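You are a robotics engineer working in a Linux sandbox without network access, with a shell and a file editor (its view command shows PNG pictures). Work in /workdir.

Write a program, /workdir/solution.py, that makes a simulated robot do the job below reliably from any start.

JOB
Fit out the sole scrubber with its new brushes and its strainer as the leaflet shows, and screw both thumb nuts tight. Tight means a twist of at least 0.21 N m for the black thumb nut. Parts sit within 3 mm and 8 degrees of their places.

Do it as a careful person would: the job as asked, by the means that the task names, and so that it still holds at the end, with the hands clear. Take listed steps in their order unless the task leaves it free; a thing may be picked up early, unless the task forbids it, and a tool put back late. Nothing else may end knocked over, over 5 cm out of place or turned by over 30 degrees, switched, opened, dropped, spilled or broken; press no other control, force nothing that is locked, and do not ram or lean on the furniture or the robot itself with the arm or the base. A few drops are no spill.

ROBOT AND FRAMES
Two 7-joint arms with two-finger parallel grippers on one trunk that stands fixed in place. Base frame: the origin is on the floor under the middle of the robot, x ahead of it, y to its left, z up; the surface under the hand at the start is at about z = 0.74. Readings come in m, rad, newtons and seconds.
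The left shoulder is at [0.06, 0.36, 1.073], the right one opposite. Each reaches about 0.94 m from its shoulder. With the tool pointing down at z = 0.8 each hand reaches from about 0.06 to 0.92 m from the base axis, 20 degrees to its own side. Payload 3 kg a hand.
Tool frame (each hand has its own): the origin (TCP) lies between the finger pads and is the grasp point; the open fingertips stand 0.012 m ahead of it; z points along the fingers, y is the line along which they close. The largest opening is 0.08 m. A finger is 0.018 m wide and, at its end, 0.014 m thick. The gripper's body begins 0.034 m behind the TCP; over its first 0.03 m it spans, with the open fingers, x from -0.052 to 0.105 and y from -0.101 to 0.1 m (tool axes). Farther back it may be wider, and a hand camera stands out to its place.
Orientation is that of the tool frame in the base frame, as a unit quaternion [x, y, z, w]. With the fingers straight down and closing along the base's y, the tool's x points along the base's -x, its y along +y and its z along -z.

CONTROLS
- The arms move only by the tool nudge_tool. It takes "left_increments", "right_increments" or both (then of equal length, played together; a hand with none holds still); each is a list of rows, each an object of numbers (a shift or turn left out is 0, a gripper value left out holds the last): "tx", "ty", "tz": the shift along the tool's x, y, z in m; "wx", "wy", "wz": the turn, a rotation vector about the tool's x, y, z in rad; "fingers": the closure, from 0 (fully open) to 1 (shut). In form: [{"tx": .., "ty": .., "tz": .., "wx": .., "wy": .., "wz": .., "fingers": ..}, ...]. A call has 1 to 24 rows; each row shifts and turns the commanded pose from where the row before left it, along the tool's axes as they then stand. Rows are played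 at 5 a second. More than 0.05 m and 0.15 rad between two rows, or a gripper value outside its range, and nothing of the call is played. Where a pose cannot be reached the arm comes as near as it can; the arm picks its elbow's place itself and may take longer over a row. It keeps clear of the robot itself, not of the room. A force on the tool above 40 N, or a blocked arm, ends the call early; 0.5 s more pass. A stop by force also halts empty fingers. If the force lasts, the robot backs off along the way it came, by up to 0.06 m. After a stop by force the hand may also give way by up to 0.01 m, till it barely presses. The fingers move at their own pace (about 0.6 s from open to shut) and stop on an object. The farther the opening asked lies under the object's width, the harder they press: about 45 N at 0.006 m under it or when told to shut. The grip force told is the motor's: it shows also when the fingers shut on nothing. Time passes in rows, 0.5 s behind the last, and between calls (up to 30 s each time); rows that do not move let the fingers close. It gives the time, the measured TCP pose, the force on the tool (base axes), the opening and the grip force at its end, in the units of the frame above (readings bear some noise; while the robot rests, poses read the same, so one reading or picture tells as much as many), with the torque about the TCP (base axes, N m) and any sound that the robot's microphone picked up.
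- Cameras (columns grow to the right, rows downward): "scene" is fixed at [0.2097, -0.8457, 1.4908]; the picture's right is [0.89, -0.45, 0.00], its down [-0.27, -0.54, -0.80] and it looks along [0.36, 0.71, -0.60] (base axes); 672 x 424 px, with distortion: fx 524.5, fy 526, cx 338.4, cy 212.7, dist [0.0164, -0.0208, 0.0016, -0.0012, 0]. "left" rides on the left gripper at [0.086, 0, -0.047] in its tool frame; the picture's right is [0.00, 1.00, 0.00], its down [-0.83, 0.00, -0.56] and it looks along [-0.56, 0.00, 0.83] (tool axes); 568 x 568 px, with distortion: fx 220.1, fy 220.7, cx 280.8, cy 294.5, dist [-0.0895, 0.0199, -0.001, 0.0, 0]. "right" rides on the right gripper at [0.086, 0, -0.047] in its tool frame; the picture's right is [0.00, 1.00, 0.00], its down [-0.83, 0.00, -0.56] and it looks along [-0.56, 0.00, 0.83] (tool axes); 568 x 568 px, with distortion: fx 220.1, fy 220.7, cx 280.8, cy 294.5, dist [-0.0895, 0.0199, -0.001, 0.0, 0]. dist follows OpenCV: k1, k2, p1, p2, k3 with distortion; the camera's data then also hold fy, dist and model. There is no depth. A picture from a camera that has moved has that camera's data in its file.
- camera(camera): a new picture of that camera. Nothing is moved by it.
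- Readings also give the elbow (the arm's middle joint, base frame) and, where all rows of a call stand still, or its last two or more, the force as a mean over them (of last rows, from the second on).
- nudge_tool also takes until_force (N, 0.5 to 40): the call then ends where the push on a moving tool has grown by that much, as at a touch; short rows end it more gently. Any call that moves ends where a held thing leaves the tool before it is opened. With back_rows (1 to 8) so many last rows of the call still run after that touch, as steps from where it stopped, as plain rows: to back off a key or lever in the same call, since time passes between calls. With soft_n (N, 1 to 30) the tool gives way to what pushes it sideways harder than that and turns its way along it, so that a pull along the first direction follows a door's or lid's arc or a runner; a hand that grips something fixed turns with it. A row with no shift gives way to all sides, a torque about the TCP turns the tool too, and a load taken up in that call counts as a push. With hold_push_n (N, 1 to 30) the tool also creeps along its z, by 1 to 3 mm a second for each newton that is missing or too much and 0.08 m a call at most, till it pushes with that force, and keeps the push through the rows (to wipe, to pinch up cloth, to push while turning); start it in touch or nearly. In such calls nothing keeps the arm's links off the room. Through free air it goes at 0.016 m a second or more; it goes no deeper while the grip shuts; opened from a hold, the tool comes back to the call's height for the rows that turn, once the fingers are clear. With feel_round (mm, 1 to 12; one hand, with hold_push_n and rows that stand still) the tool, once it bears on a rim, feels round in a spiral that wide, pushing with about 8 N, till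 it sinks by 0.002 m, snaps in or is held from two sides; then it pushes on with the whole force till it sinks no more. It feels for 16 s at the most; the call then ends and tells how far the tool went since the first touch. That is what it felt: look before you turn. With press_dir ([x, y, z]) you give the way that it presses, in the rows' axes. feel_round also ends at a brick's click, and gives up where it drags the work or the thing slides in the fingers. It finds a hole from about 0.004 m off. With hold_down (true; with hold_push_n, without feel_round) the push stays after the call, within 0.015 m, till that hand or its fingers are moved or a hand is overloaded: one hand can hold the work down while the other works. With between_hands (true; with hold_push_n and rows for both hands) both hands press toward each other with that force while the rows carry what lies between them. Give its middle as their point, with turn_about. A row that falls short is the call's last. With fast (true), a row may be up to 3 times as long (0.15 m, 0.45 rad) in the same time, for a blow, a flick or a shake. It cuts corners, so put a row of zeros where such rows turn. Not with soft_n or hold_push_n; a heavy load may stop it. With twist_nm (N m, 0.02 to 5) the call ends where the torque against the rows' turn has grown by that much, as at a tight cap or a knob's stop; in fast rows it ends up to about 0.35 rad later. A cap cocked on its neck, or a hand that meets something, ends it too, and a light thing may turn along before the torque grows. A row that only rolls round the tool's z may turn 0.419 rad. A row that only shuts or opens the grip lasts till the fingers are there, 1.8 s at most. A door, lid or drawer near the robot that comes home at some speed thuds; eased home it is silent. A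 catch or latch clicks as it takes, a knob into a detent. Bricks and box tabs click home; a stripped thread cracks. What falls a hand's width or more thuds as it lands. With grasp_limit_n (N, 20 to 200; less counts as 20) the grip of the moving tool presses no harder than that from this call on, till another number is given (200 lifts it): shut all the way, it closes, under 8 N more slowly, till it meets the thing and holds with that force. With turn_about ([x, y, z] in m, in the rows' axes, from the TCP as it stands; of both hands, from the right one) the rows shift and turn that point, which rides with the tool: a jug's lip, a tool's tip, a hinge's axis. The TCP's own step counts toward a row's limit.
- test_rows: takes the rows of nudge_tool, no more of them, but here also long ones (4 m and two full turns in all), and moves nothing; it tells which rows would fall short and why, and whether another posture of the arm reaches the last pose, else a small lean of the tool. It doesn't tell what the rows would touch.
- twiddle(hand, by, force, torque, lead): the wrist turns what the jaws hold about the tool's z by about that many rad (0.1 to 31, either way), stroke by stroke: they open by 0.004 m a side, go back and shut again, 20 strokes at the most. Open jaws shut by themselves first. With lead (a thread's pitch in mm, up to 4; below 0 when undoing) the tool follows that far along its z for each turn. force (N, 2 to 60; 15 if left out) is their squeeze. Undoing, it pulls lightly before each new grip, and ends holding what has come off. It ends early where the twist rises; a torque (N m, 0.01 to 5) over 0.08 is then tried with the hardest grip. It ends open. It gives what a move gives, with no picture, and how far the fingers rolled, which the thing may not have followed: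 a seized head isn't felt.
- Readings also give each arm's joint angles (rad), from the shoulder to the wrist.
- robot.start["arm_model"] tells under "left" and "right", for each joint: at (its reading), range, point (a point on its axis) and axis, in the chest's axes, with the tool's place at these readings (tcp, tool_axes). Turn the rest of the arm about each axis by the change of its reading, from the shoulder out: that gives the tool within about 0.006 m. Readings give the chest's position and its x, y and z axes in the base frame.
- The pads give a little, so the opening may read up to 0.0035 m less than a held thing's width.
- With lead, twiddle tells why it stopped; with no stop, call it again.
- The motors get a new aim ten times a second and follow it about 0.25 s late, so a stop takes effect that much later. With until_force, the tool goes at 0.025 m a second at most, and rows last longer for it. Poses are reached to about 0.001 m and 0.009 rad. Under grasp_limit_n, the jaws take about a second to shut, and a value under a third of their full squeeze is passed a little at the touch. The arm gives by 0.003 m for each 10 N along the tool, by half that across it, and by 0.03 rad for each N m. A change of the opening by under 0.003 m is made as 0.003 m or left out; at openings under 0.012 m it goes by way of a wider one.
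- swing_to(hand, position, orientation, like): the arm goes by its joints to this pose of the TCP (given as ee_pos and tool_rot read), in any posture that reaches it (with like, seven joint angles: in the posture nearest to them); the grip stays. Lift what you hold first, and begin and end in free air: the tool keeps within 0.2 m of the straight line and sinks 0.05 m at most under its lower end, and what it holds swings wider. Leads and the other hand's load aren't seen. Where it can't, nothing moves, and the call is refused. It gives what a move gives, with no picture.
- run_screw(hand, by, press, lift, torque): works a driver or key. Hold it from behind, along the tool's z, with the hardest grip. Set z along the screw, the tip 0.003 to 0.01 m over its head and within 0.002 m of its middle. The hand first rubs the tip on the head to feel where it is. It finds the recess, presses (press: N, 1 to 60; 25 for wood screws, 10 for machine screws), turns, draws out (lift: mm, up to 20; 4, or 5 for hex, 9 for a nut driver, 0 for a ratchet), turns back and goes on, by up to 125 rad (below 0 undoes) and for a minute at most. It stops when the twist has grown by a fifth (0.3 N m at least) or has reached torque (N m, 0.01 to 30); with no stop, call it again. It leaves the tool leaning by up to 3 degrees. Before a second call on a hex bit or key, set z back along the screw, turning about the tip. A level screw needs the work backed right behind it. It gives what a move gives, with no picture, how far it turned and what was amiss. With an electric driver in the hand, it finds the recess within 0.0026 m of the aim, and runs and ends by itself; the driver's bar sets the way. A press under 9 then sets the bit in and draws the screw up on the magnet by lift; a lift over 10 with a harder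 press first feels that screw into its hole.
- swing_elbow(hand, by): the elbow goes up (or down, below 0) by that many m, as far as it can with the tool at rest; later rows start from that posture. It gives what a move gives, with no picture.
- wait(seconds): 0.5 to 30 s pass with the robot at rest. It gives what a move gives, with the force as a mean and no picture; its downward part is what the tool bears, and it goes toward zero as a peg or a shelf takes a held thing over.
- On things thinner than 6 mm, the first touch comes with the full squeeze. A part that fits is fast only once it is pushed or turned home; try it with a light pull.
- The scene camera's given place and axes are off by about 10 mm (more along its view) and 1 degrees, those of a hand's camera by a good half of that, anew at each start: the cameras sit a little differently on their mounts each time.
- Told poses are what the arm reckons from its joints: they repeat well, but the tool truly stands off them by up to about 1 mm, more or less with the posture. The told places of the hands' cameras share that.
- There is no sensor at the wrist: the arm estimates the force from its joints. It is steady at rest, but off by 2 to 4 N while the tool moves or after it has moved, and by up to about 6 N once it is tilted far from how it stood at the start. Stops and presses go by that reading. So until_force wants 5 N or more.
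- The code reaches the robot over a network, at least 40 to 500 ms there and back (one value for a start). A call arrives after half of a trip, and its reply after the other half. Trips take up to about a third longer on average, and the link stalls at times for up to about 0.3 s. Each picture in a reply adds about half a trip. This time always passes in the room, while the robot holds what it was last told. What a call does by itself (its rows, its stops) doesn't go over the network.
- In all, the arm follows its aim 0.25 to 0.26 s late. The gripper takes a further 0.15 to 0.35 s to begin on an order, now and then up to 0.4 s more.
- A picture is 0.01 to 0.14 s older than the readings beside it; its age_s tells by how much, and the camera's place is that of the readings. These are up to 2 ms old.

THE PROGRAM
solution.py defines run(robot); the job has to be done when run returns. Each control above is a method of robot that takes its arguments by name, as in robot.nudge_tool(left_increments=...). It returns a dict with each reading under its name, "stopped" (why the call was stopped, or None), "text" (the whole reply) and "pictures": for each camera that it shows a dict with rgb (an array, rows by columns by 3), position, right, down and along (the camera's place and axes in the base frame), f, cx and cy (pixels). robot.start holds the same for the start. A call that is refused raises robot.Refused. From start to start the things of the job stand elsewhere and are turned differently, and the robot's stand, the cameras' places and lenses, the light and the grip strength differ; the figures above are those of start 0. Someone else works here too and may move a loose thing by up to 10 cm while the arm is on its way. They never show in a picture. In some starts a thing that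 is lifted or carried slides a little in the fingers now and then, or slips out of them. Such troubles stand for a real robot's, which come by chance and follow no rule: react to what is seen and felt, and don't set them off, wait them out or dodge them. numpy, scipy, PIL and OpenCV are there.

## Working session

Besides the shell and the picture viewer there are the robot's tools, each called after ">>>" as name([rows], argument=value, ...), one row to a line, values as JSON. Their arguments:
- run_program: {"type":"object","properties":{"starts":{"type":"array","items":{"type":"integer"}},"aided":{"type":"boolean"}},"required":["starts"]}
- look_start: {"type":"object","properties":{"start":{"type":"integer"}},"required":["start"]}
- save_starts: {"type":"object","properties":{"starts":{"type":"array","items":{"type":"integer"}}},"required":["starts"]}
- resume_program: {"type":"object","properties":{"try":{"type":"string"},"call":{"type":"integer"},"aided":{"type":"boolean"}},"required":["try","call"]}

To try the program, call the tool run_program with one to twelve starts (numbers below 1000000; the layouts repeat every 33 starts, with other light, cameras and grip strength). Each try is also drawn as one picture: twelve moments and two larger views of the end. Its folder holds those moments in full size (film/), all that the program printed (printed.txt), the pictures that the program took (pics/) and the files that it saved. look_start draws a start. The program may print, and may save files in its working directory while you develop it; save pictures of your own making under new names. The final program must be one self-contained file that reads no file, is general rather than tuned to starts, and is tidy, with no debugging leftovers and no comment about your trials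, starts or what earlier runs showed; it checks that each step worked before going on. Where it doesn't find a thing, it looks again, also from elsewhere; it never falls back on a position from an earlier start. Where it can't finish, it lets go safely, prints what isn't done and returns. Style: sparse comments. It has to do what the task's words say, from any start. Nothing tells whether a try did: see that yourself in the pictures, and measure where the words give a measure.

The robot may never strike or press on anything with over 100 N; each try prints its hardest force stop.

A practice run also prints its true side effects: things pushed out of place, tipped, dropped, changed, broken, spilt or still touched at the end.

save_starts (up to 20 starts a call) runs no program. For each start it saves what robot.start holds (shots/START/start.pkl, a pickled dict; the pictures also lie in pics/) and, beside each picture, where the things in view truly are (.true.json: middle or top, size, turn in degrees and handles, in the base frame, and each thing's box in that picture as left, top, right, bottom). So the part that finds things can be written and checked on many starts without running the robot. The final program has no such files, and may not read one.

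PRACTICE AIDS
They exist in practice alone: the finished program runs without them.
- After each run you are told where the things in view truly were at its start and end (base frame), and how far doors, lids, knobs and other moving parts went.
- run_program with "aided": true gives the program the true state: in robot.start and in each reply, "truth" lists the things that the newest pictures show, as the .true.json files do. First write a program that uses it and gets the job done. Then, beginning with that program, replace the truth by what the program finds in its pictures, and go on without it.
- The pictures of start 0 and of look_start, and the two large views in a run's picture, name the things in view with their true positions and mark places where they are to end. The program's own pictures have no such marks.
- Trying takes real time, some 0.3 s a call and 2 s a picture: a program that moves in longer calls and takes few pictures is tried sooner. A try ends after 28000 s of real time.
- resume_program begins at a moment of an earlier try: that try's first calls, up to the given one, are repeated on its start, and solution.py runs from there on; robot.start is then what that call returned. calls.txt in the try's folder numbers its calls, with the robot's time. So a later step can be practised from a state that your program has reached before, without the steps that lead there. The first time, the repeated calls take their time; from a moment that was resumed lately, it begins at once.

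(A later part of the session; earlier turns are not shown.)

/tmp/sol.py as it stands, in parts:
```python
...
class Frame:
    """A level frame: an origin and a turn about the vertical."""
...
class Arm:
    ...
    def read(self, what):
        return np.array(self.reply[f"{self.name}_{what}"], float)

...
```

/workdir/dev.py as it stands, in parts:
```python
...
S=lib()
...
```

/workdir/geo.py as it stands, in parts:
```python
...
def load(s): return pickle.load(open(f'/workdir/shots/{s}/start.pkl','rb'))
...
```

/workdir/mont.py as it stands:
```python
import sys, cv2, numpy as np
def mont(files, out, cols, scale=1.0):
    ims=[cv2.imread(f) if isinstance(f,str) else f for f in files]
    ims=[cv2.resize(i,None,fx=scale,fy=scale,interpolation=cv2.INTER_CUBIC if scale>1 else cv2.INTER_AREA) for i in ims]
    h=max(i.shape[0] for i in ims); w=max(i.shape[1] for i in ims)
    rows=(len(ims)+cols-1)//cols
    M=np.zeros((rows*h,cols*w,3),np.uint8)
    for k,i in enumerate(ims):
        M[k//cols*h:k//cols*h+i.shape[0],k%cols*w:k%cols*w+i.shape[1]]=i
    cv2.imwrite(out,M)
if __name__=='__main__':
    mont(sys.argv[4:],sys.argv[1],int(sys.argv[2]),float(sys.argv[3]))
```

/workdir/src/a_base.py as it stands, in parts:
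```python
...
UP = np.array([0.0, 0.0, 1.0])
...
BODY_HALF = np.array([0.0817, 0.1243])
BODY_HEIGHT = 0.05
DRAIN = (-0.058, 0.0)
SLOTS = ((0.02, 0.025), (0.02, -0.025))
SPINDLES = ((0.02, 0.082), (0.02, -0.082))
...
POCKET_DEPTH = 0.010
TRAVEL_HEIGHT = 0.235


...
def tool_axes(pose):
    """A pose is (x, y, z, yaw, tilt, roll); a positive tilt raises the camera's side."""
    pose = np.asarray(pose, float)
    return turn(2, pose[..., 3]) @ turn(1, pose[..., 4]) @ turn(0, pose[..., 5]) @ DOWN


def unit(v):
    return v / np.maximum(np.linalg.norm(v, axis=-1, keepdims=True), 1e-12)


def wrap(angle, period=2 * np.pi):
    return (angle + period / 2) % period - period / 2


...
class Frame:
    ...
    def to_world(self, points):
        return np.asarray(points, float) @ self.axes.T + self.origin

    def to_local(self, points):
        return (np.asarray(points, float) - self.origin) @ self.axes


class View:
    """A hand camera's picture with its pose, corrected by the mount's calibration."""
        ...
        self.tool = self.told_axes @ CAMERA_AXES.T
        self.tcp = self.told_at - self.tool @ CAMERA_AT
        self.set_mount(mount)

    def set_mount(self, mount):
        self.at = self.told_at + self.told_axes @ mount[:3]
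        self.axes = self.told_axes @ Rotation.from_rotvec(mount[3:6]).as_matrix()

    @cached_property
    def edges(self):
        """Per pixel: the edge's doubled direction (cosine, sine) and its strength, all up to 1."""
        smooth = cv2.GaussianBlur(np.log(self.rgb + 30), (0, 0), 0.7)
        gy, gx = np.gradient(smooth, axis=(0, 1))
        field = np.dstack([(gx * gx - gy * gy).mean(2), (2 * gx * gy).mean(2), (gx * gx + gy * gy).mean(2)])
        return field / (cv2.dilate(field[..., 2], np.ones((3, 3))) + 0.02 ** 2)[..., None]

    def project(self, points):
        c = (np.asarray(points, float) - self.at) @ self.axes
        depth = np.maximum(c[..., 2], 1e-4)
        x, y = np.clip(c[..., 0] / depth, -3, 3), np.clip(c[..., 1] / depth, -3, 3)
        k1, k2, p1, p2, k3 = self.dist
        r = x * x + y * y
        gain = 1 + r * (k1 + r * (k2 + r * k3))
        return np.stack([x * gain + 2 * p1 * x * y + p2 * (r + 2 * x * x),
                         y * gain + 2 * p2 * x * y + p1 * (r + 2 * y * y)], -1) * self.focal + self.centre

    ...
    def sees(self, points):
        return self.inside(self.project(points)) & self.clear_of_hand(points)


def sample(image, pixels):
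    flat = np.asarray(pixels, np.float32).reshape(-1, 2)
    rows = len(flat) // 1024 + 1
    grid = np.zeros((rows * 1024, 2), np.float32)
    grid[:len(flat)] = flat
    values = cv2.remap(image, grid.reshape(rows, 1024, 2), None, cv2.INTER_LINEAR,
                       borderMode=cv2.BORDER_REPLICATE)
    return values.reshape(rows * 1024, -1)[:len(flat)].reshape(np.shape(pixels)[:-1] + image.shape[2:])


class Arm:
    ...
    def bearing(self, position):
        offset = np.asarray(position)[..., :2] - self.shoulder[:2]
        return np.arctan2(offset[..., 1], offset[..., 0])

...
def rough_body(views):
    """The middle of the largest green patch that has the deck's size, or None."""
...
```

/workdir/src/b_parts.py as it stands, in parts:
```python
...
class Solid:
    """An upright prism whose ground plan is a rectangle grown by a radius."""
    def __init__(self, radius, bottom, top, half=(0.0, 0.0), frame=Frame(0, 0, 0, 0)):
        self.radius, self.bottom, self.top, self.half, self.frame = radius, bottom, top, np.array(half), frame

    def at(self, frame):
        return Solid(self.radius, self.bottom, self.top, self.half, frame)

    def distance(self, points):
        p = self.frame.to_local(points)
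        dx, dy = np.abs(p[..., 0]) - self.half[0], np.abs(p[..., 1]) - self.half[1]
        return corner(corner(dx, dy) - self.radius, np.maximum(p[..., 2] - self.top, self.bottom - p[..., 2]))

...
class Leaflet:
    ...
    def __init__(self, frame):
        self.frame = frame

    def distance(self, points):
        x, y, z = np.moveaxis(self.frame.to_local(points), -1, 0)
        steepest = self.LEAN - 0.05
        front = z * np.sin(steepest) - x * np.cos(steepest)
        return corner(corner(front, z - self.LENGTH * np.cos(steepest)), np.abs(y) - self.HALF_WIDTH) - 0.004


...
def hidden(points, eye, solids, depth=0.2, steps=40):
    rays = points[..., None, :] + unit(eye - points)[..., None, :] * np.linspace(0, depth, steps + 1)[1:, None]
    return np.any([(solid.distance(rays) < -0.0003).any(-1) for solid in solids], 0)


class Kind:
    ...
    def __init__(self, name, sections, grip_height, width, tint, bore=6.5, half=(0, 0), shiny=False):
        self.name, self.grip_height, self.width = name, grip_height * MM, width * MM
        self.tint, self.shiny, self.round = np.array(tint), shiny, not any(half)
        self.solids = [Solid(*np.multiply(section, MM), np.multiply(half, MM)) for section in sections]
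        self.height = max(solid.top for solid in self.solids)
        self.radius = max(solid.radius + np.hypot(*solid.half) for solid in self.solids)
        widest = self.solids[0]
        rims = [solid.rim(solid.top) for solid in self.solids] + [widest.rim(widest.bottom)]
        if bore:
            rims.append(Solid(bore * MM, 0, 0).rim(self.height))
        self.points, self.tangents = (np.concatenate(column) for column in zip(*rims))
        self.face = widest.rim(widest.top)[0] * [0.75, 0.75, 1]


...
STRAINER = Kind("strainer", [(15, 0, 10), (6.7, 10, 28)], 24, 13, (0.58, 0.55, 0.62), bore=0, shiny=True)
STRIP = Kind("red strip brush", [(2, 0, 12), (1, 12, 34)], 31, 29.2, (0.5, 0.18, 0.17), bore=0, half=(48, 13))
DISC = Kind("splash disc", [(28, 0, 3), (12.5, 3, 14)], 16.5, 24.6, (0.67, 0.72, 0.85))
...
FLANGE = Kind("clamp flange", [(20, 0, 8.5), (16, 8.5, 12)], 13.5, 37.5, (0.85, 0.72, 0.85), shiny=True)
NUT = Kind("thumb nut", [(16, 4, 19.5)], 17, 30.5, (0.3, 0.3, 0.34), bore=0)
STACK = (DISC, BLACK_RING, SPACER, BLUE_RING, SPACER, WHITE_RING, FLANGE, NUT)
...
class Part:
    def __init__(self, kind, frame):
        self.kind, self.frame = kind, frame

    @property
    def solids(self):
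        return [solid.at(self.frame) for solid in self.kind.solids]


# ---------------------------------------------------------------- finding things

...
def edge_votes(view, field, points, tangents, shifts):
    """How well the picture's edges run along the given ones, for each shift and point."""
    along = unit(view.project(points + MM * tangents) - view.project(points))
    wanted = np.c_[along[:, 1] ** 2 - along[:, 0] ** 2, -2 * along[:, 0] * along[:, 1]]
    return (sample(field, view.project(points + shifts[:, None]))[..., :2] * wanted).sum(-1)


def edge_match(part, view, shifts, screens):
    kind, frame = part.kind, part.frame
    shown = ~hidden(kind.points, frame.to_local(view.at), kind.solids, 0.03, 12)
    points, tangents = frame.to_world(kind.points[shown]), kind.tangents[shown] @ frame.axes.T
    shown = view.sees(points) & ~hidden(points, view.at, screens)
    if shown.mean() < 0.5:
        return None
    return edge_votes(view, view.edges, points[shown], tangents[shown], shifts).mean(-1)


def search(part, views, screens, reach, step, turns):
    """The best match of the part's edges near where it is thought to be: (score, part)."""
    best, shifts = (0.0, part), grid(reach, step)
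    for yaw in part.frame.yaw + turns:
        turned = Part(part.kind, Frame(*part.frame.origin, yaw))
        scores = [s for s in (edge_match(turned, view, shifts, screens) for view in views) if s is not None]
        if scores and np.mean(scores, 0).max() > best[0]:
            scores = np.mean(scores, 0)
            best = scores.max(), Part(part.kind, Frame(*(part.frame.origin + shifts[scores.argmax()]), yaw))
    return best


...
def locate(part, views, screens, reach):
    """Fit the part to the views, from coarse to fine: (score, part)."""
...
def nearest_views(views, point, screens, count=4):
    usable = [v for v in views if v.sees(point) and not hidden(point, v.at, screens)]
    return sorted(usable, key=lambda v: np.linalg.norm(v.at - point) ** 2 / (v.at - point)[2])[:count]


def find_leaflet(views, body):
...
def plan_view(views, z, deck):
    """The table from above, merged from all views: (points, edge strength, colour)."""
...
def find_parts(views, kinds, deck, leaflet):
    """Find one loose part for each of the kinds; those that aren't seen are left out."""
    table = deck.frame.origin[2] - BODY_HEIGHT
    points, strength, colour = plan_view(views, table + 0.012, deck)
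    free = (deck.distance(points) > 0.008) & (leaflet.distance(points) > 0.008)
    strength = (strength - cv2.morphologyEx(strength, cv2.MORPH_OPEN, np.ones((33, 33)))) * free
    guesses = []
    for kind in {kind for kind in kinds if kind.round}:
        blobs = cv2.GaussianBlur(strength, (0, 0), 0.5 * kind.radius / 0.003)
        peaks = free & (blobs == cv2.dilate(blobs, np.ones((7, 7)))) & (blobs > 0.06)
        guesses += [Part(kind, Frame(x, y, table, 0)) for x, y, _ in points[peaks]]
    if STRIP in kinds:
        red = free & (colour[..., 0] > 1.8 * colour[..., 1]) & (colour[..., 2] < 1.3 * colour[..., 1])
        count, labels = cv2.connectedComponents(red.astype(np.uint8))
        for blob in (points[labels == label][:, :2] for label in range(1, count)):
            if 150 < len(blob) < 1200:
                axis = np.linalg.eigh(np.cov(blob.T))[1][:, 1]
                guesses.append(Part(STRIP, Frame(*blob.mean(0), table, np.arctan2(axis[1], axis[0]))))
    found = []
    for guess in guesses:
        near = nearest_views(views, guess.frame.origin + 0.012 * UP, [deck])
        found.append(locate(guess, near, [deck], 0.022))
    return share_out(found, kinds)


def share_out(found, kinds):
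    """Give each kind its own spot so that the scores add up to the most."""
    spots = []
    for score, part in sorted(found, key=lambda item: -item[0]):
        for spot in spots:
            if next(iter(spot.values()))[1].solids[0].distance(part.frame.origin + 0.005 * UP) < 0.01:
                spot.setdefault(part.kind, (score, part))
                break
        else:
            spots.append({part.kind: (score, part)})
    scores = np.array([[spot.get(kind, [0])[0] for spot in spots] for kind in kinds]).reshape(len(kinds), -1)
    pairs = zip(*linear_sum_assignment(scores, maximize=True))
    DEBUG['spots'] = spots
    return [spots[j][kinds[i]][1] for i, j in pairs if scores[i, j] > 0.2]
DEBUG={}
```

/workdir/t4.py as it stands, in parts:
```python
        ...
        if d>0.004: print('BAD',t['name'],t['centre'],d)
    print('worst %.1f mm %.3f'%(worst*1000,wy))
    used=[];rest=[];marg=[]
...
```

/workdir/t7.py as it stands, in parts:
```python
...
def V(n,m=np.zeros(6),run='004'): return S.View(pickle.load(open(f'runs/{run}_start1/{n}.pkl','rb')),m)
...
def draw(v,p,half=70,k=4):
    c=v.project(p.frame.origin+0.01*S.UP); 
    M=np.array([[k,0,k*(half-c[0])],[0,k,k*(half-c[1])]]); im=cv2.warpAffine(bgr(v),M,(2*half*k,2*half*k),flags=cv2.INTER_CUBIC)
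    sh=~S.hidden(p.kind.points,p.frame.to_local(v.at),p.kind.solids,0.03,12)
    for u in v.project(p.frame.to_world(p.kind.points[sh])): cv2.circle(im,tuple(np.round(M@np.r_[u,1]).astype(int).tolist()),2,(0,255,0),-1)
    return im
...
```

View /workdir/v/a.png

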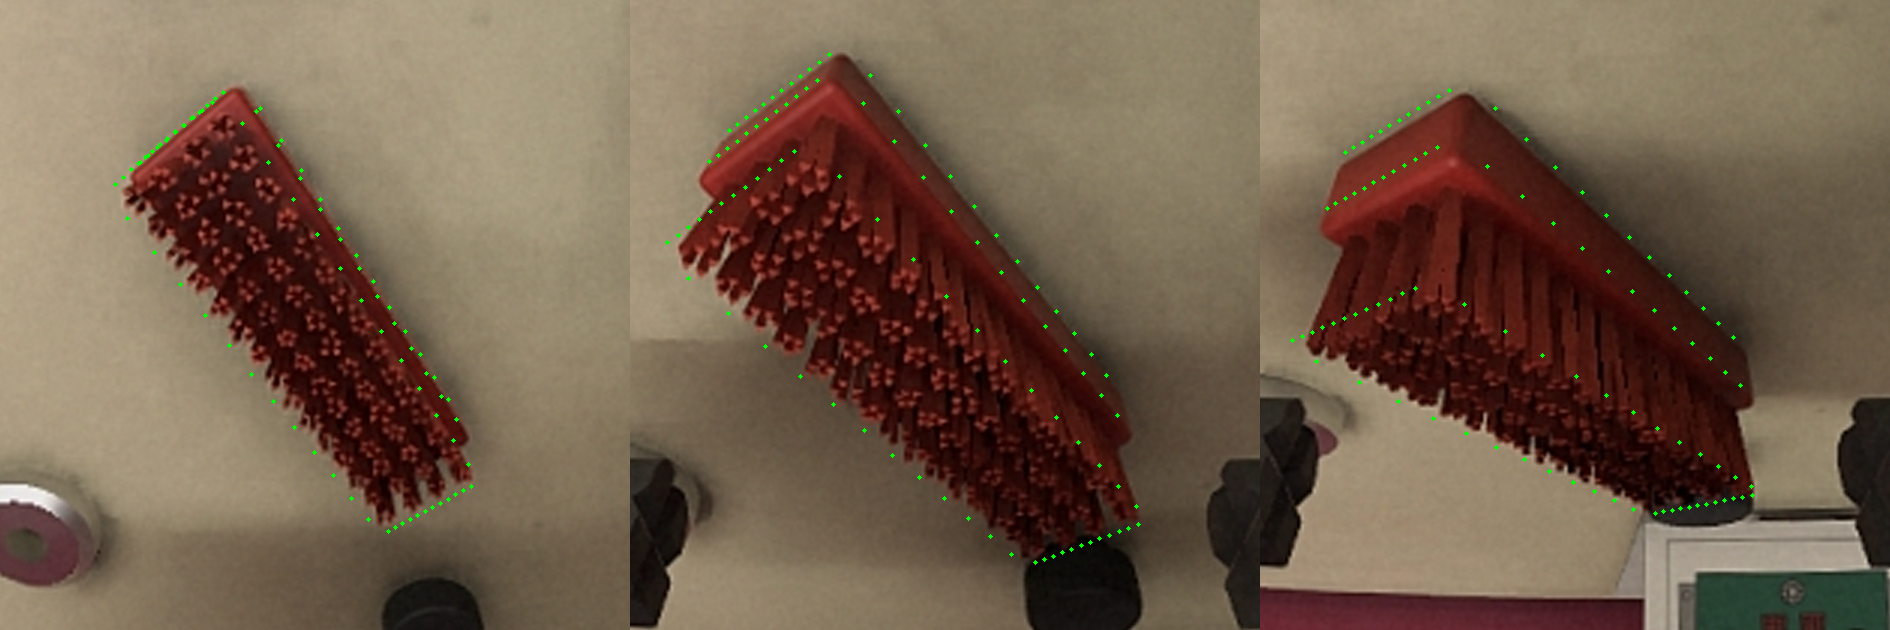

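```bash
cd /workdir && python - <<'E'
s=open('src/b_parts.py').read()
s=s.replace("[(2, 0, 12), (1, 12, 34)], 31, 29.2, (0.5, 0.18, 0.17), bore=0, half=(48, 13))","[(2.7, 1.2, 13.3), (0, 13.3, 33)], 31, 29.2, (0.5, 0.18, 0.17), bore=0, half=(47, 12))")
open('src/b_parts.py','w').write(s)
E
cat > t8.py <<'E'
from t7 import *
ims=[]
for n,k in [('strip',S.STRIP),('disc',S.DISC),('black',S.BLACK_RING),('blue',S.BLUE_RING),('white',S.WHITE_RING),('spacer',S.SPACER),('flange',S.FLANGE),('nut',S.NUT),('strainer',S.STRAINER)]:
    vs=[V(f'{n}{i}',m) for i in range(3)]; c=vs[1].tcp
    p=S.Part(k,S.Frame(c[0],c[1],0.74,np.radians(35)))
    R=[S.locate(p,[v],[deck],0.012) for v in vs]
    print(n,' | '.join('%.2f %s'%(sc,np.round((q.frame.origin-c)[:2]*1000,1)) for sc,q in R))
    for i in (0,1): ims.append(draw(vs[i],R[0][1],*((50,3) if k.round else (75,2))))
mont(ims,'v/a.png',6)
E
python t8.py
```

```text
strip 0.40 [-2.5  3.3] | 0.29 [1.5 1.3] | 0.38 [0.2 0.4]
disc 0.66 [1.1 1.4] | 0.56 [1.8 1.6] | 0.54 [1.8 1.6]
black 0.43 [0.2 0.3] | 0.33 [-0.8  0.7] | 0.30 [-1.5  0.5]
blue 0.49 [0. 1.] | 0.38 [0.7 0.7] | 0.30 [-0.9  0.7]
white 0.34 [-0.4  0.9] | 0.35 [-0.7  0.7] | 0.00 [0. 0.]
spacer 0.53 [5.  0.5] | 0.28 [8.3 0.7] | 0.00 [12.  0.]
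flange 0.50 [ 0.3 -0.6] | 0.52 [ 0.7 -0.2] | 0.31 [0.9 0. ]
nut 0.55 [ 1.3 -1.3] | 0.46 [ 0.7 -0.8] | 0.46 [ 4.  -1.1]
strainer 0.55 [5.3 0.7] | 0.43 [6.  0.5] | 0.51 [5.6 0.5]
```

View /workdir/v/a.png

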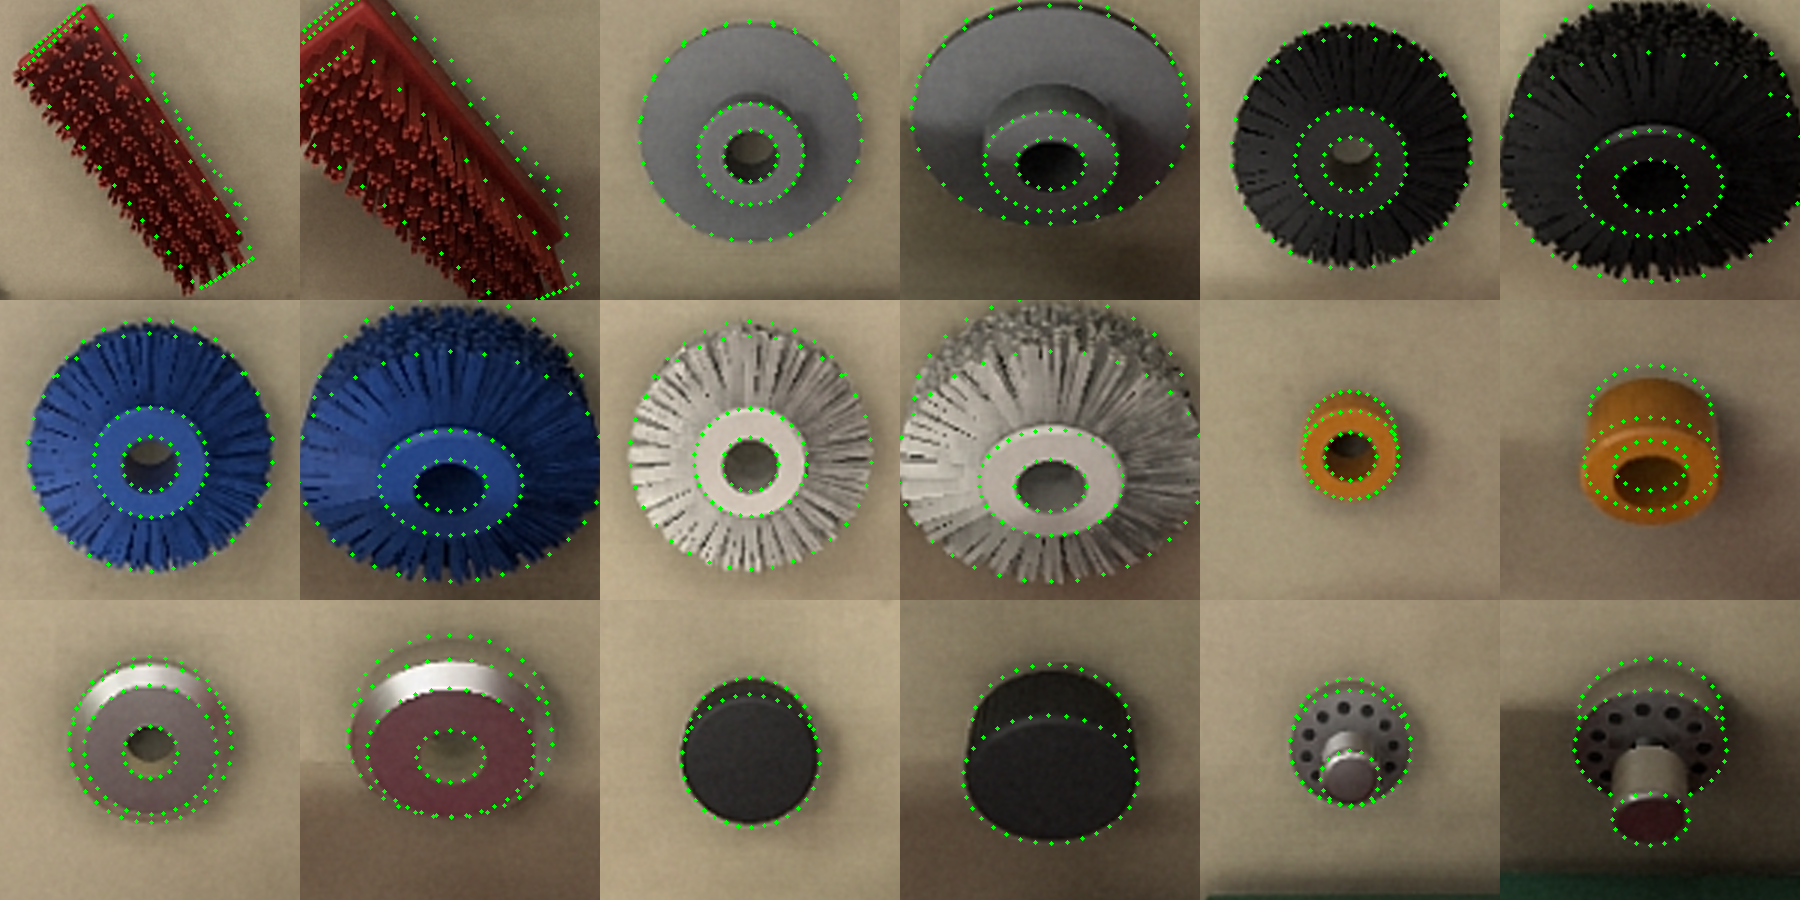

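```bash
cd /workdir && python - <<'E'
s=open('src/a_base.py').read()
old=s[s.index("    @cached_property\n    def edges"):s.index("    def project(self")]
new='''    @cached_property
    def edges(self):
        return edge_field(np.log(self.rgb + 30), 0.02)

    @cached_property
    def red_edges(self):
        r, g, b = np.moveaxis(cv2.GaussianBlur(self.rgb, (0, 0), 0.6), -1, 0)
        return edge_field(np.clip((r - g) / (r + g + 20), 0, 0.4), 0.025)

'''
s=s.replace(old,new)
s=s.replace('''def sample(image, pixels):''','''def edge_field(image, floor):
    """Per pixel: the edge's doubled direction (cosine, sine) and its strength, all up to 1."""
    gy, gx = np.gradient(np.atleast_3d(cv2.GaussianBlur(image, (0, 0), 0.7)), axis=(0, 1))
    field = np.dstack([(gx * gx - gy * gy).mean(2), (2 * gx * gy).mean(2), (gx * gx + gy * gy).mean(2)])
    return field / (cv2.dilate(field[..., 2], np.ones((3, 3))) + floor ** 2)[..., None]


def sample(image, pixels):''')
open('src/a_base.py','w').write(s)
s=open('src/b_parts.py').read()
old=s[s.index("def edge_match("):s.index("def search(")]
new='''def edge_match(part, view, shifts, screens):
    """The mean vote for each shift. A strip's bristles are all edges, so only its red silhouette counts."""
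    kind, frame, eye = part.kind, part.frame, part.frame.to_local(view.at)
    shown = ~hidden(kind.points, eye, kind.solids, 0.03, 12)
    if kind is STRIP:
        shown &= ~hidden(kind.points, eye, kind.solids, -0.03, 12)
    points, tangents = frame.to_world(kind.points[shown]), kind.tangents[shown] @ frame.axes.T
    shown = view.sees(points) & ~hidden(points, view.at, screens)
    if shown.mean() < 0.5:
        return None
    field = view.red_edges if kind is STRIP else view.edges
    return edge_votes(view, field, points[shown], tangents[shown], shifts).mean(-1)


'''
s=s.replace(old,new)
s=s.replace("[(16, 4, 19.5)]","[(16, 4.5, 19.2)]")
open('src/b_parts.py','w').write(s)
E
python t8.py; sed -i "s/    print('worst/    print('strips',[np.round(min((p.frame.to_local(t['centre']) for p in P if p.kind is S.STRIP),key=np.linalg.norm)[:2]*1000,1) for t in truth(s) if 'strip' in t['name']],end=' ')\n    print('worst/" t4.py; python t4.py 0 10 15 26 31
```

```text
strip 0.41 [ 0.  -0.4] | 0.39 [1.4 1.2] | 0.69 [0.3 0.5]
disc 0.66 [1.1 1.4] | 0.56 [1.8 1.6] | 0.54 [1.8 1.6]
black 0.43 [0.2 0.3] | 0.33 [-0.8  0.7] | 0.30 [-1.5  0.5]
blue 0.49 [0. 1.] | 0.38 [0.7 0.7] | 0.30 [-0.9  0.7]
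white 0.34 [-0.4  0.9] | 0.35 [-0.7  0.7] | 0.00 [0. 0.]
spacer 0.53 [5.  0.5] | 0.28 [8.3 0.7] | 0.00 [12.  0.]
flange 0.50 [ 0.3 -0.6] | 0.52 [ 0.7 -0.2] | 0.31 [0.9 0. ]
nut 0.58 [ 1.3 -1.3] | 0.49 [ 1.7 -1.2] | 0.48 [ 3.8 -1.1]
strainer 0.55 [5.3 0.7] | 0.43 [6.  0.5] | 0.51 [5.6 0.5]
0 leaf [ 0.253 -0.013 -0.05 ] -0.061 n 19 t 0.6 7.4 strips [array([ 0.4, -1.3]), array([-0. ,  1.4])] worst 2.0 mm 0.010
   low 0.33 white ring; 0.35 black ring; 0.37 clamp flange | margin 0.09 white ring splash disc; 0.11 clamp flange splash disc | false 0.2 strainer 0.27 0.16; 0.19 strainer 0.28 -0.47
10 leaf [ 0.256  0.004 -0.05 ] -0.007 n 19 t 0.6 7.1 strips [array([-1. , -0.7]), array([0.2, 0.2])] worst 1.7 mm 0.006
   low 0.37 clamp flange; 0.39 black ring; 0.43 strainer | margin 0.15 clamp flange splash disc; 0.18 strainer clamp flange | false 0.29 red strip brush 0.86 -0.62; 0.2 strainer 0.29 -0.61
15 leaf [ 0.25 -0.   -0.05] -0.001 n 19 t 0.5 6.9 strips [array([ 1.7, -1.1]), array([-0., -0.])] worst 2.2 mm 0.005
   low 0.4 black ring; 0.41 strainer; 0.42 blue ring | margin 0.15 strainer clamp flange; 0.19 white ring splash disc | false 0.21 strainer 0.29 -0.61; 0.18 thumb nut 0.55 0.18
26 leaf [ 0.253  0.02  -0.05 ] -0.032 n 19 t 0.5 7.1 strips [array([-0. ,  1.6]), array([ 0.2, -0.6])] worst 1.7 mm 0.010
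   low 0.27 white ring; 0.36 black ring; 0.39 splash disc | margin 0.1 white ring splash disc; 0.14 white ring splash disc | false 0.27 strainer 0.69 0.06; 0.21 strainer 1.03 0.21
31 leaf [ 0.259  0.046 -0.05 ] -0.034 n 19 t 0.6 7.6 strips [array([-0.2, -0.5]), array([-0.4, -0.1])] worst 2.5 mm 0.010
   low 0.35 clamp flange; 0.37 spacer; 0.37 strainer | margin 0.11 clamp flange splash disc; 0.12 strainer clamp flange | false 0.22 red strip brush 0.86 -0.61; 0.2 strainer 1.02 -0.61
```

```bash
cd /workdir && python - <<'E'
s=open('src/b_parts.py').read()
s=s.replace('''    free = (deck.distance(points) > 0.008) & (leaflet.distance(points) > 0.008)
''','''    hue = np.log(colour + 1) - np.log(colour + 1).mean(-1, keepdims=True)
    bare = np.linalg.norm(hue - np.median(hue[40:200, 100:400], (0, 1)), axis=-1) < 0.17
    base = Solid(0, -BODY_HEIGHT, 0, BODY_HALF + [0, FOOT], deck.frame)
    free = (base.distance(points) > 0.008) & (leaflet.distance(points) > 0.008)
    free &= cv2.erode(cv2.morphologyEx(bare.astype(np.uint8), cv2.MORPH_CLOSE, np.ones((21, 21))), np.ones((9, 9))) > 0
    DEBUG['free'] = free
''')
s=s.replace('''    found = []
    for guess in guesses:
        near = nearest_views(views, guess.frame.origin + 0.012 * UP, [deck])
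        found.append(locate(guess, near, [deck], 0.022))
    return share_out(found, kinds)
''','''    found = [locate(g, nearest_views(views, g.frame.origin + 0.012 * UP, [deck]), [deck], 0.022) for g in guesses]
    return share_out([(score, part) for score, part in found if base.distance(part.frame.origin) > 0.008], kinds)
''')
open('src/b_parts.py','w').write(s)
s=open('src/a_base.py').read()
s=s.replace("BODY_HEIGHT = 0.05\n","BODY_HEIGHT = 0.05\nFOOT = 0.02\n")
open('src/a_base.py','w').write(s)
E
cat >> t4.py <<'E'
    IM=globals().setdefault('IM',[]); c=S.plan_view(V,0.752,deck)[2].clip(0,255); c[~S.DEBUG['free']]*=0.4; IM.append(c[::-1,::-1,::-1].astype(np.uint8))
mont(IM,'v/a.png',3,1.2)
E
python t4.py 0 10 12 20 26 29
```

```text
0 leaf [ 0.253 -0.013 -0.05 ] -0.061 n 19 t 0.5 6.1 strips [array([ 0.4, -1.3]), array([-0. ,  1.4])] worst 2.0 mm 0.010
   low 0.33 white ring; 0.35 black ring; 0.37 clamp flange | margin 0.09 white ring splash disc; 0.11 clamp flange splash disc | false 0.2 strainer 0.27 0.16; 0.19 strainer 0.28 -0.47
10 leaf [ 0.256  0.004 -0.05 ] -0.007 n 19 t 0.6 5.1 strips [array([-1. , -0.7]), array([0.2, 0.2])] worst 1.7 mm 0.006
   low 0.37 clamp flange; 0.39 black ring; 0.43 strainer | margin 0.15 clamp flange splash disc; 0.18 strainer clamp flange | false 0.17 strainer 0.36 0.71; 0.15 strainer 0.44 0.71
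12 leaf [ 0.233 -0.017 -0.05 ] 0.0 n 19 t 0.5 6.1 strips [array([1.4, 0.2]), array([-0.8, -0.4])] worst 3.6 mm 0.001
   low 0.31 strainer; 0.32 black ring; 0.32 white ring | margin 0.12 white ring splash disc; 0.15 strainer clamp flange | false 0.18 strainer 0.35 -0.54; 0.16 strainer 0.41 -0.52
20 leaf [ 0.256 -0.013 -0.05 ] -0.019 n 19 t 0.5 5.9 strips [array([-1.5,  0.5]), array([-1.2,  0.7])] worst 1.8 mm 0.009
   low 0.39 black ring; 0.44 white ring; 0.45 blue ring | margin 0.16 white ring splash disc; 0.17 black ring thumb nut | false 0.21 strainer 0.28 -0.14; 0.21 strainer 0.28 -0.64
26 leaf [ 0.253  0.02  -0.05 ] -0.032 n 19 t 0.5 4.6 strips [array([-0. ,  1.6]), array([ 0.2, -0.6])] worst 1.7 mm 0.010
   low 0.27 white ring; 0.36 black ring; 0.39 splash disc | margin 0.1 white ring splash disc; 0.14 white ring splash disc | false 0.21 strainer 1.03 0.21; 0.04 thumb nut 0.93 0.2
29 leaf [ 0.269  0.066 -0.05 ] -0.012 n 19 t 0.5 4.6 strips [array([-0.9,  0.5]), array([ 0.1, -0. ])] worst 1.6 mm 0.009
   low 0.41 white ring; 0.43 black ring; 0.43 black ring | margin 0.16 white ring splash disc; 0.18 white ring splash disc | false 0.1 strainer 0.89 0.09; 0.1 strainer 0.73 -0.09
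```

View /workdir/v/a.png

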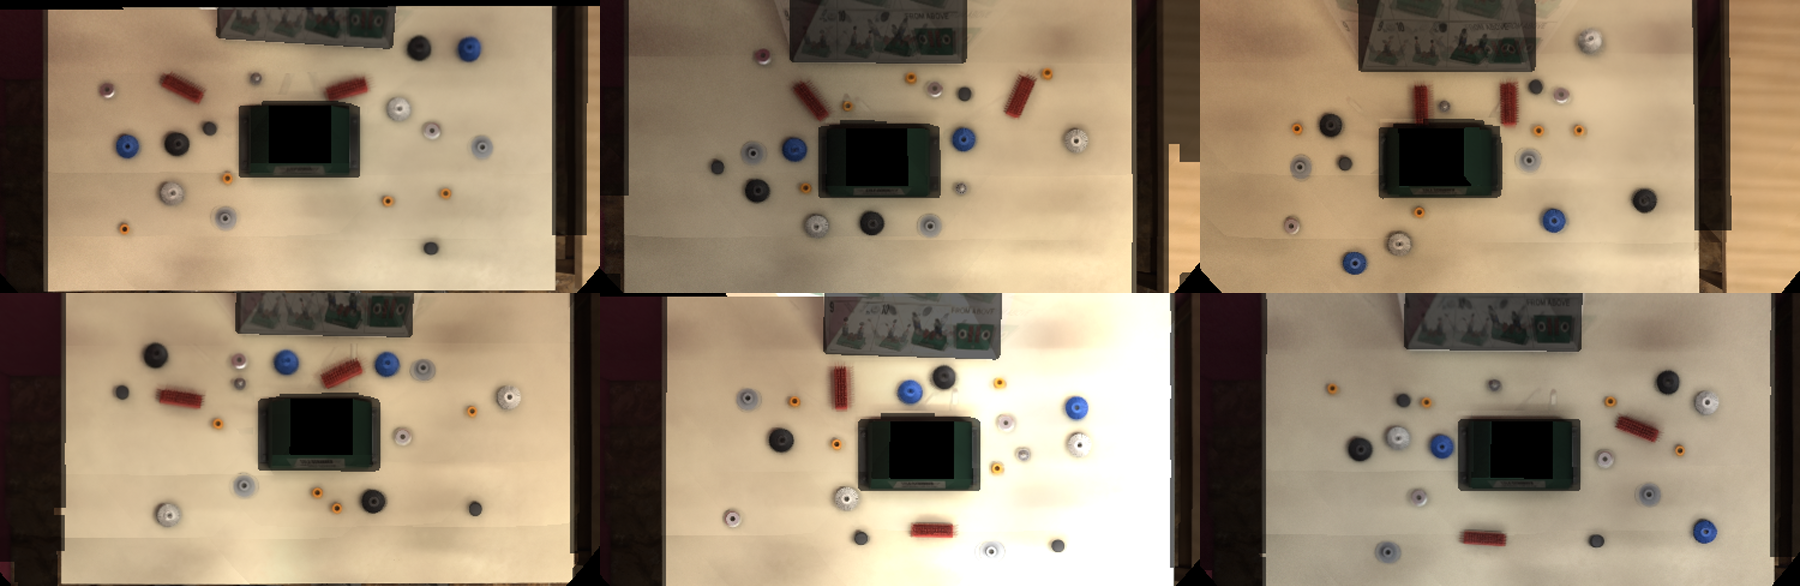

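```bash
cd /workdir && python - <<'E'
s=open('src/b_parts.py').read()
a=s.index("    hue = np.log(colour + 1)"); b=s.index("    base = Solid(")
s=s[:a]+s[b:]
a=s.index("    free &= cv2.erode("); b=s.index("    strength = (strength -")
s=s[:a]+s[b:]
s=s.replace("if scores[i, j] > 0.2]","if scores[i, j] > 0.22]")
s=s.replace('''        widest = self.solids[0]
''','''        widest = self.solids[0]
        self.hull = Solid(widest.radius, 0, self.height, widest.half)
''')
s=s.replace('''    def solids(self):
        return [solid.at(self.frame) for solid in self.kind.solids]
''','''    def hull(self):
        return self.kind.hull.at(self.frame)
''')
s=s.replace("next(iter(spot.values()))[1].solids[0].distance(part.frame.origin + 0.005 * UP) < 0.01","next(iter(spot.values()))[1].hull.distance(part.frame.origin) < 0.01")
open('src/b_parts.py','w').write(s)
E
sed -i '/IM/d' t4.py
cat > src/c_plan.py <<'E'


# ---------------------------------------------------------------- choosing grasps

FOREARM, UPPER_ARM, STRETCH = 0.393, 0.327, 0.703
WRIST_BACK, WRIST_ASIDE = 0.207, 0.088
ROLL_RANGE = (-3.3, 1.75)


def hand_balls(opening):
    """Balls (x, y, z, radius) that fill the fingers, the gripper and its camera, in the tool frame."""
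    balls = [(x, side * (opening / 2 + y), z, 0.004) for x, side in product((-0.005, 0.005), (-1, 1))
             for y, z in ((0.004, 0.008), (0.01, 0.008), (0.011, 0.0), (0.013, -0.008), (0.018, -0.018))]
    for y, z in product(np.linspace(-0.093, 0.093, 17), (-0.045, -0.066, -0.09)):
        bulge = 0.009 + 0.2 * (1 - abs(y) / 0.1) * (-0.034 - z)
        balls += [(bulge, y, z, 0.012), (-bulge, y, z, 0.012)]
    balls += [(0.091, y, -0.056, 0.021) for y in (-0.01, 0.01)]
    balls += [(0.07, 0, -0.08, 0.02), (0.045, 0, -0.095, 0.02)]
    balls += [(-0.045, y, -0.13, 0.03) for y in (-0.045, 0, 0.045)]
    balls += [(0, 0, z, 0.048) for z in (-0.14, -0.18, -0.22)]
    return np.array(balls)


def wrist(arm, poses):
    """The wrist's middle, the way back along the forearm and the wrist's axis, with the elbow up."""
    fingers = tool_axes(poses)[..., 2]
    top = poses[..., :3] - WRIST_BACK * fingers
    back = unit(arm.shoulder - top)
    for _ in range(2):
        axis = unit(np.cross(back, fingers))
        middle = top + WRIST_ASIDE * np.cross(fingers, axis)
        span, line = np.linalg.norm(arm.shoulder - middle, axis=-1, keepdims=True), unit(arm.shoulder - middle)
        bend = np.arccos(np.clip((FOREARM ** 2 + span ** 2 - UPPER_ARM ** 2) / (2 * FOREARM * span), -1, 1)) + 0.2
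        back = np.cos(bend) * line + np.sin(bend) * unit(UP - line * line[..., 2:])
    return middle, back, arm.side * axis


def stretch(arm, poses):
    return np.linalg.norm(wrist(arm, poses)[0] - arm.shoulder, axis=-1)


def within_reach(arm, pose):
    pose = np.array(pose, float)
    while stretch(arm, pose) > STRETCH - 0.02:
        pose[:2] += 0.01 * unit(arm.shoulder[:2] - pose[:2])
    return pose


def clearance(arm, poses, opening, obstacles):
    """The least distance of the hand, the wrist and the forearm from the obstacles, for each pose."""
    hand = hand_balls(opening)
    middle, back, inward = (v[:, None] for v in wrist(arm, poses))
    links = np.array([(0, 0, 0.052), (0, 0.04, 0.05), (0, 0.08, 0.05), (-0.04, 0, 0.05), (0.05, 0.08, 0.045),
                      (0.1, 0.07, 0.045), (0.15, 0.05, 0.05), (0.2, 0.02, 0.06)])
    centres = np.concatenate([poses[:, None, :3] + hand[:, :3] @ tool_axes(poses).transpose(0, 2, 1),
                              middle + links[:, :1] * back + links[:, 1:2] * inward], 1)
    radii = np.r_[hand[:, 3], links[:, 2]]
    room = (centres[..., 2] - radii - arm.table)[:, radii > 0.01].min(1)
    for obstacle in obstacles:
        near = obstacle.distance(poses[:, :3]) < (0.15 if obstacle.highest < arm.table + 0.06 else 0.5)
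        room[near] = np.minimum(room[near], (obstacle.distance(centres[near]) - radii).min(1))
    return room


def pose_costs(arm, poses, opening, obstacles, least=0.004):
    """What speaks against each pose; infinite where it is out of reach or touches something."""
    flat = poses.reshape(-1, 6)
    roll = arm.side * (flat[:, 3] - arm.bearing(flat))
    span = np.maximum(stretch(arm, flat), stretch(arm, flat + [0, 0, LOOK_HEIGHT, 0, 0, 0]))
    fit = (span < STRETCH) & (roll > ROLL_RANGE[0]) & (roll < ROLL_RANGE[1])
    room = np.zeros(len(flat))
    room[fit] = clearance(arm, flat[fit], opening, obstacles)
    costs = (3 * (np.maximum(0.016 - room, 0) / 0.01) ** 2 + (np.maximum(span - 0.66, 0) / 0.025) ** 2
             + 0.3 * flat[:, 3] ** 2 + 0.1 * roll ** 2)
    return np.where(fit & (room > least), costs, np.inf).reshape(poses.shape[:-1])


def grip_poses(part, grasps):
    """For each grasp (offset along the part, tilt, roll), the poses at every yaw that it allows."""
    kind, frame = part.kind, part.frame
    yaws = np.radians(np.arange(-230, 231, 10)) if kind.round else wrap(frame.yaw, np.pi) + np.pi * np.arange(-1, 2)
    offset, tilt, roll, yaw = np.broadcast_arrays(*grasps.T[..., None], yaws)
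    tips = 0.012 * (np.cos(tilt) - 1) + 0.009 * np.abs(np.sin(tilt))
    x, y, z = frame.origin
    return np.stack([x + offset * np.cos(yaw), y + offset * np.sin(yaw), z + kind.grip_height + tips,
                     yaw, tilt, roll], -1)
E
python - <<'E'
s=open('/workdir/src/b_parts.py').read()
s=s.replace('''self.radius, self.bottom, self.top, self.half, self.frame = radius, bottom, top, np.array(half), frame
''','''self.radius, self.bottom, self.top, self.half, self.frame = radius, bottom, top, np.array(half), frame
        self.highest = frame.origin[2] + top
''')
s=s.replace('''        self.frame = frame

    def distance(self, points):
        x, y, z''','''        self.frame, self.highest = frame, frame.origin[2] + self.LENGTH

    def distance(self, points):
        x, y, z''')
open('/workdir/src/b_parts.py','w').write(s)
s=open('/workdir/src/a_base.py').read()
s=s.replace("TRAVEL_HEIGHT = 0.235\n","TRAVEL_HEIGHT = 0.24\nLOOK_HEIGHT = 0.1\n")
s=s.replace('''    @property
    def gap(self):''','''    @property
    def table(self):
        return self.body.origin[2] - BODY_HEIGHT

    @property
    def gap(self):''')
open('/workdir/src/a_base.py','w').write(s)
E
cat > lay.py <<'E'
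# all 33 layouts, approximately, from the saved start pictures
from dev import *
import types
out={}
for s in range(33):
    D=pickle.load(open(f'shots/{s}/start.pkl','rb'))
    V=[S.View(D['pictures'][n],np.zeros(6)) for n in('left','right')]
    b=S.rough_body(V); b=S.Frame(round((b.origin[0]-0.015)/0.05)*0.05+0.015,round(b.origin[1]/0.05)*0.05,0.79,0)
    L=S.find_leaflet(V,b)
    print(s,b.origin[:2],None if L is None else (L.frame.origin[:2]-b.origin[:2],round(L.frame.yaw,2)),end='; ')
    out[s]=(b.origin,None if L is None else (*L.frame.origin,L.frame.yaw))
pickle.dump(out,open('lay.pkl','wb'))
E
python lay.py
```

```text
0 [0.665 0.   ] (array([ 0.227, -0.02 ]), np.float64(-0.05)); 1 [ 0.615 -0.15 ] (array([0.253, 0.014]), np.float64(-0.02)); 2 [ 0.615 -0.15 ] (array([0.257, 0.003]), np.float64(0.04)); 3 [0.615 0.1  ] (array([ 0.246, -0.002]), np.float64(-0.0)); 4 [0.615 0.05 ] (array([ 0.247, -0.003]), np.float64(0.07)); 5 [0.615 0.05 ] (array([ 0.24 , -0.014]), np.float64(-0.04)); 6 [ 0.665 -0.1  ] (array([0.247, 0.013]), np.float64(-0.03)); 7 [ 0.615 -0.05 ] (array([0.21 , 0.017]), np.float64(0.03)); 8 [ 0.615 -0.05 ] (array([ 0.23 , -0.012]), np.float64(-0.01)); 9 [ 0.615 -0.05 ] (array([ 0.247, -0.074]), np.float64(0.02)); 10 [0.615 0.05 ] (array([ 0.252, -0.007]), np.float64(-0.01)); 11 [ 0.615 -0.05 ] (array([0.25 , 0.027]), np.float64(-0.02)); 12 [0.615 0.15 ] (array([ 0.236, -0.013]), np.float64(0.02)); 13 [ 0.615 -0.05 ] (array([0.25 , 0.023]), np.float64(0.04)); 14 [0.615 0.15 ] (array([0.24, 0.  ]), np.float64(0.01)); 15 [0.615 0.05 ] (array([ 0.237, -0.006]), np.float64(-0.01)); 16 [0.615 0.   ] (array([ 0.239, -0.017]), np.float64(0.07)); 17 [0.615 0.1  ] (array([ 0.249, -0.013]), np.float64(0.07)); 18 [0.615 0.05 ] (array([0.236, 0.   ]), np.float64(0.05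)); 19 [0.615 0.05 ] (array([0.246, 0.003]), np.float64(-0.03)); 20 [ 0.665 -0.05 ] (array([ 0.262, -0.001]), np.float64(-0.08)); 21 [ 0.615 -0.05 ] (array([0.249, 0.052]), np.float64(-0.04)); 22 [ 0.615 -0.05 ] (array([0.223, 0.028]), np.float64(-0.02)); 23 [0.615 0.15 ] (array([ 0.243, -0.01 ]), np.float64(-0.05)); 24 [0.615 0.15 ] (array([0.254, 0.003]), np.float64(0.0)); 25 [ 0.615 -0.05 ] (array([0.219, 0.06 ]), np.float64(0.03)); 26 [ 0.615 -0.05 ] (array([0.246, 0.023]), np.float64(-0.02)); 27 [0.615 0.05 ] (array([0.256, 0.097]), np.float64(0.06)); 28 [0.615 0.05 ] (array([0.237, 0.01 ]), np.float64(0.04)); 29 [ 0.615 -0.05 ] (array([0.257, 0.077]), np.float64(-0.0)); 30 [0.615 0.05 ] (array([ 0.22 , -0.043]), np.float64(-0.01)); 31 [0.615 0.05 ] (array([0.247, 0.053]), np.float64(-0.04)); 32 [0.615 0.1  ] (array([ 0.223, -0.024]), np.float64(0.12)); 
```

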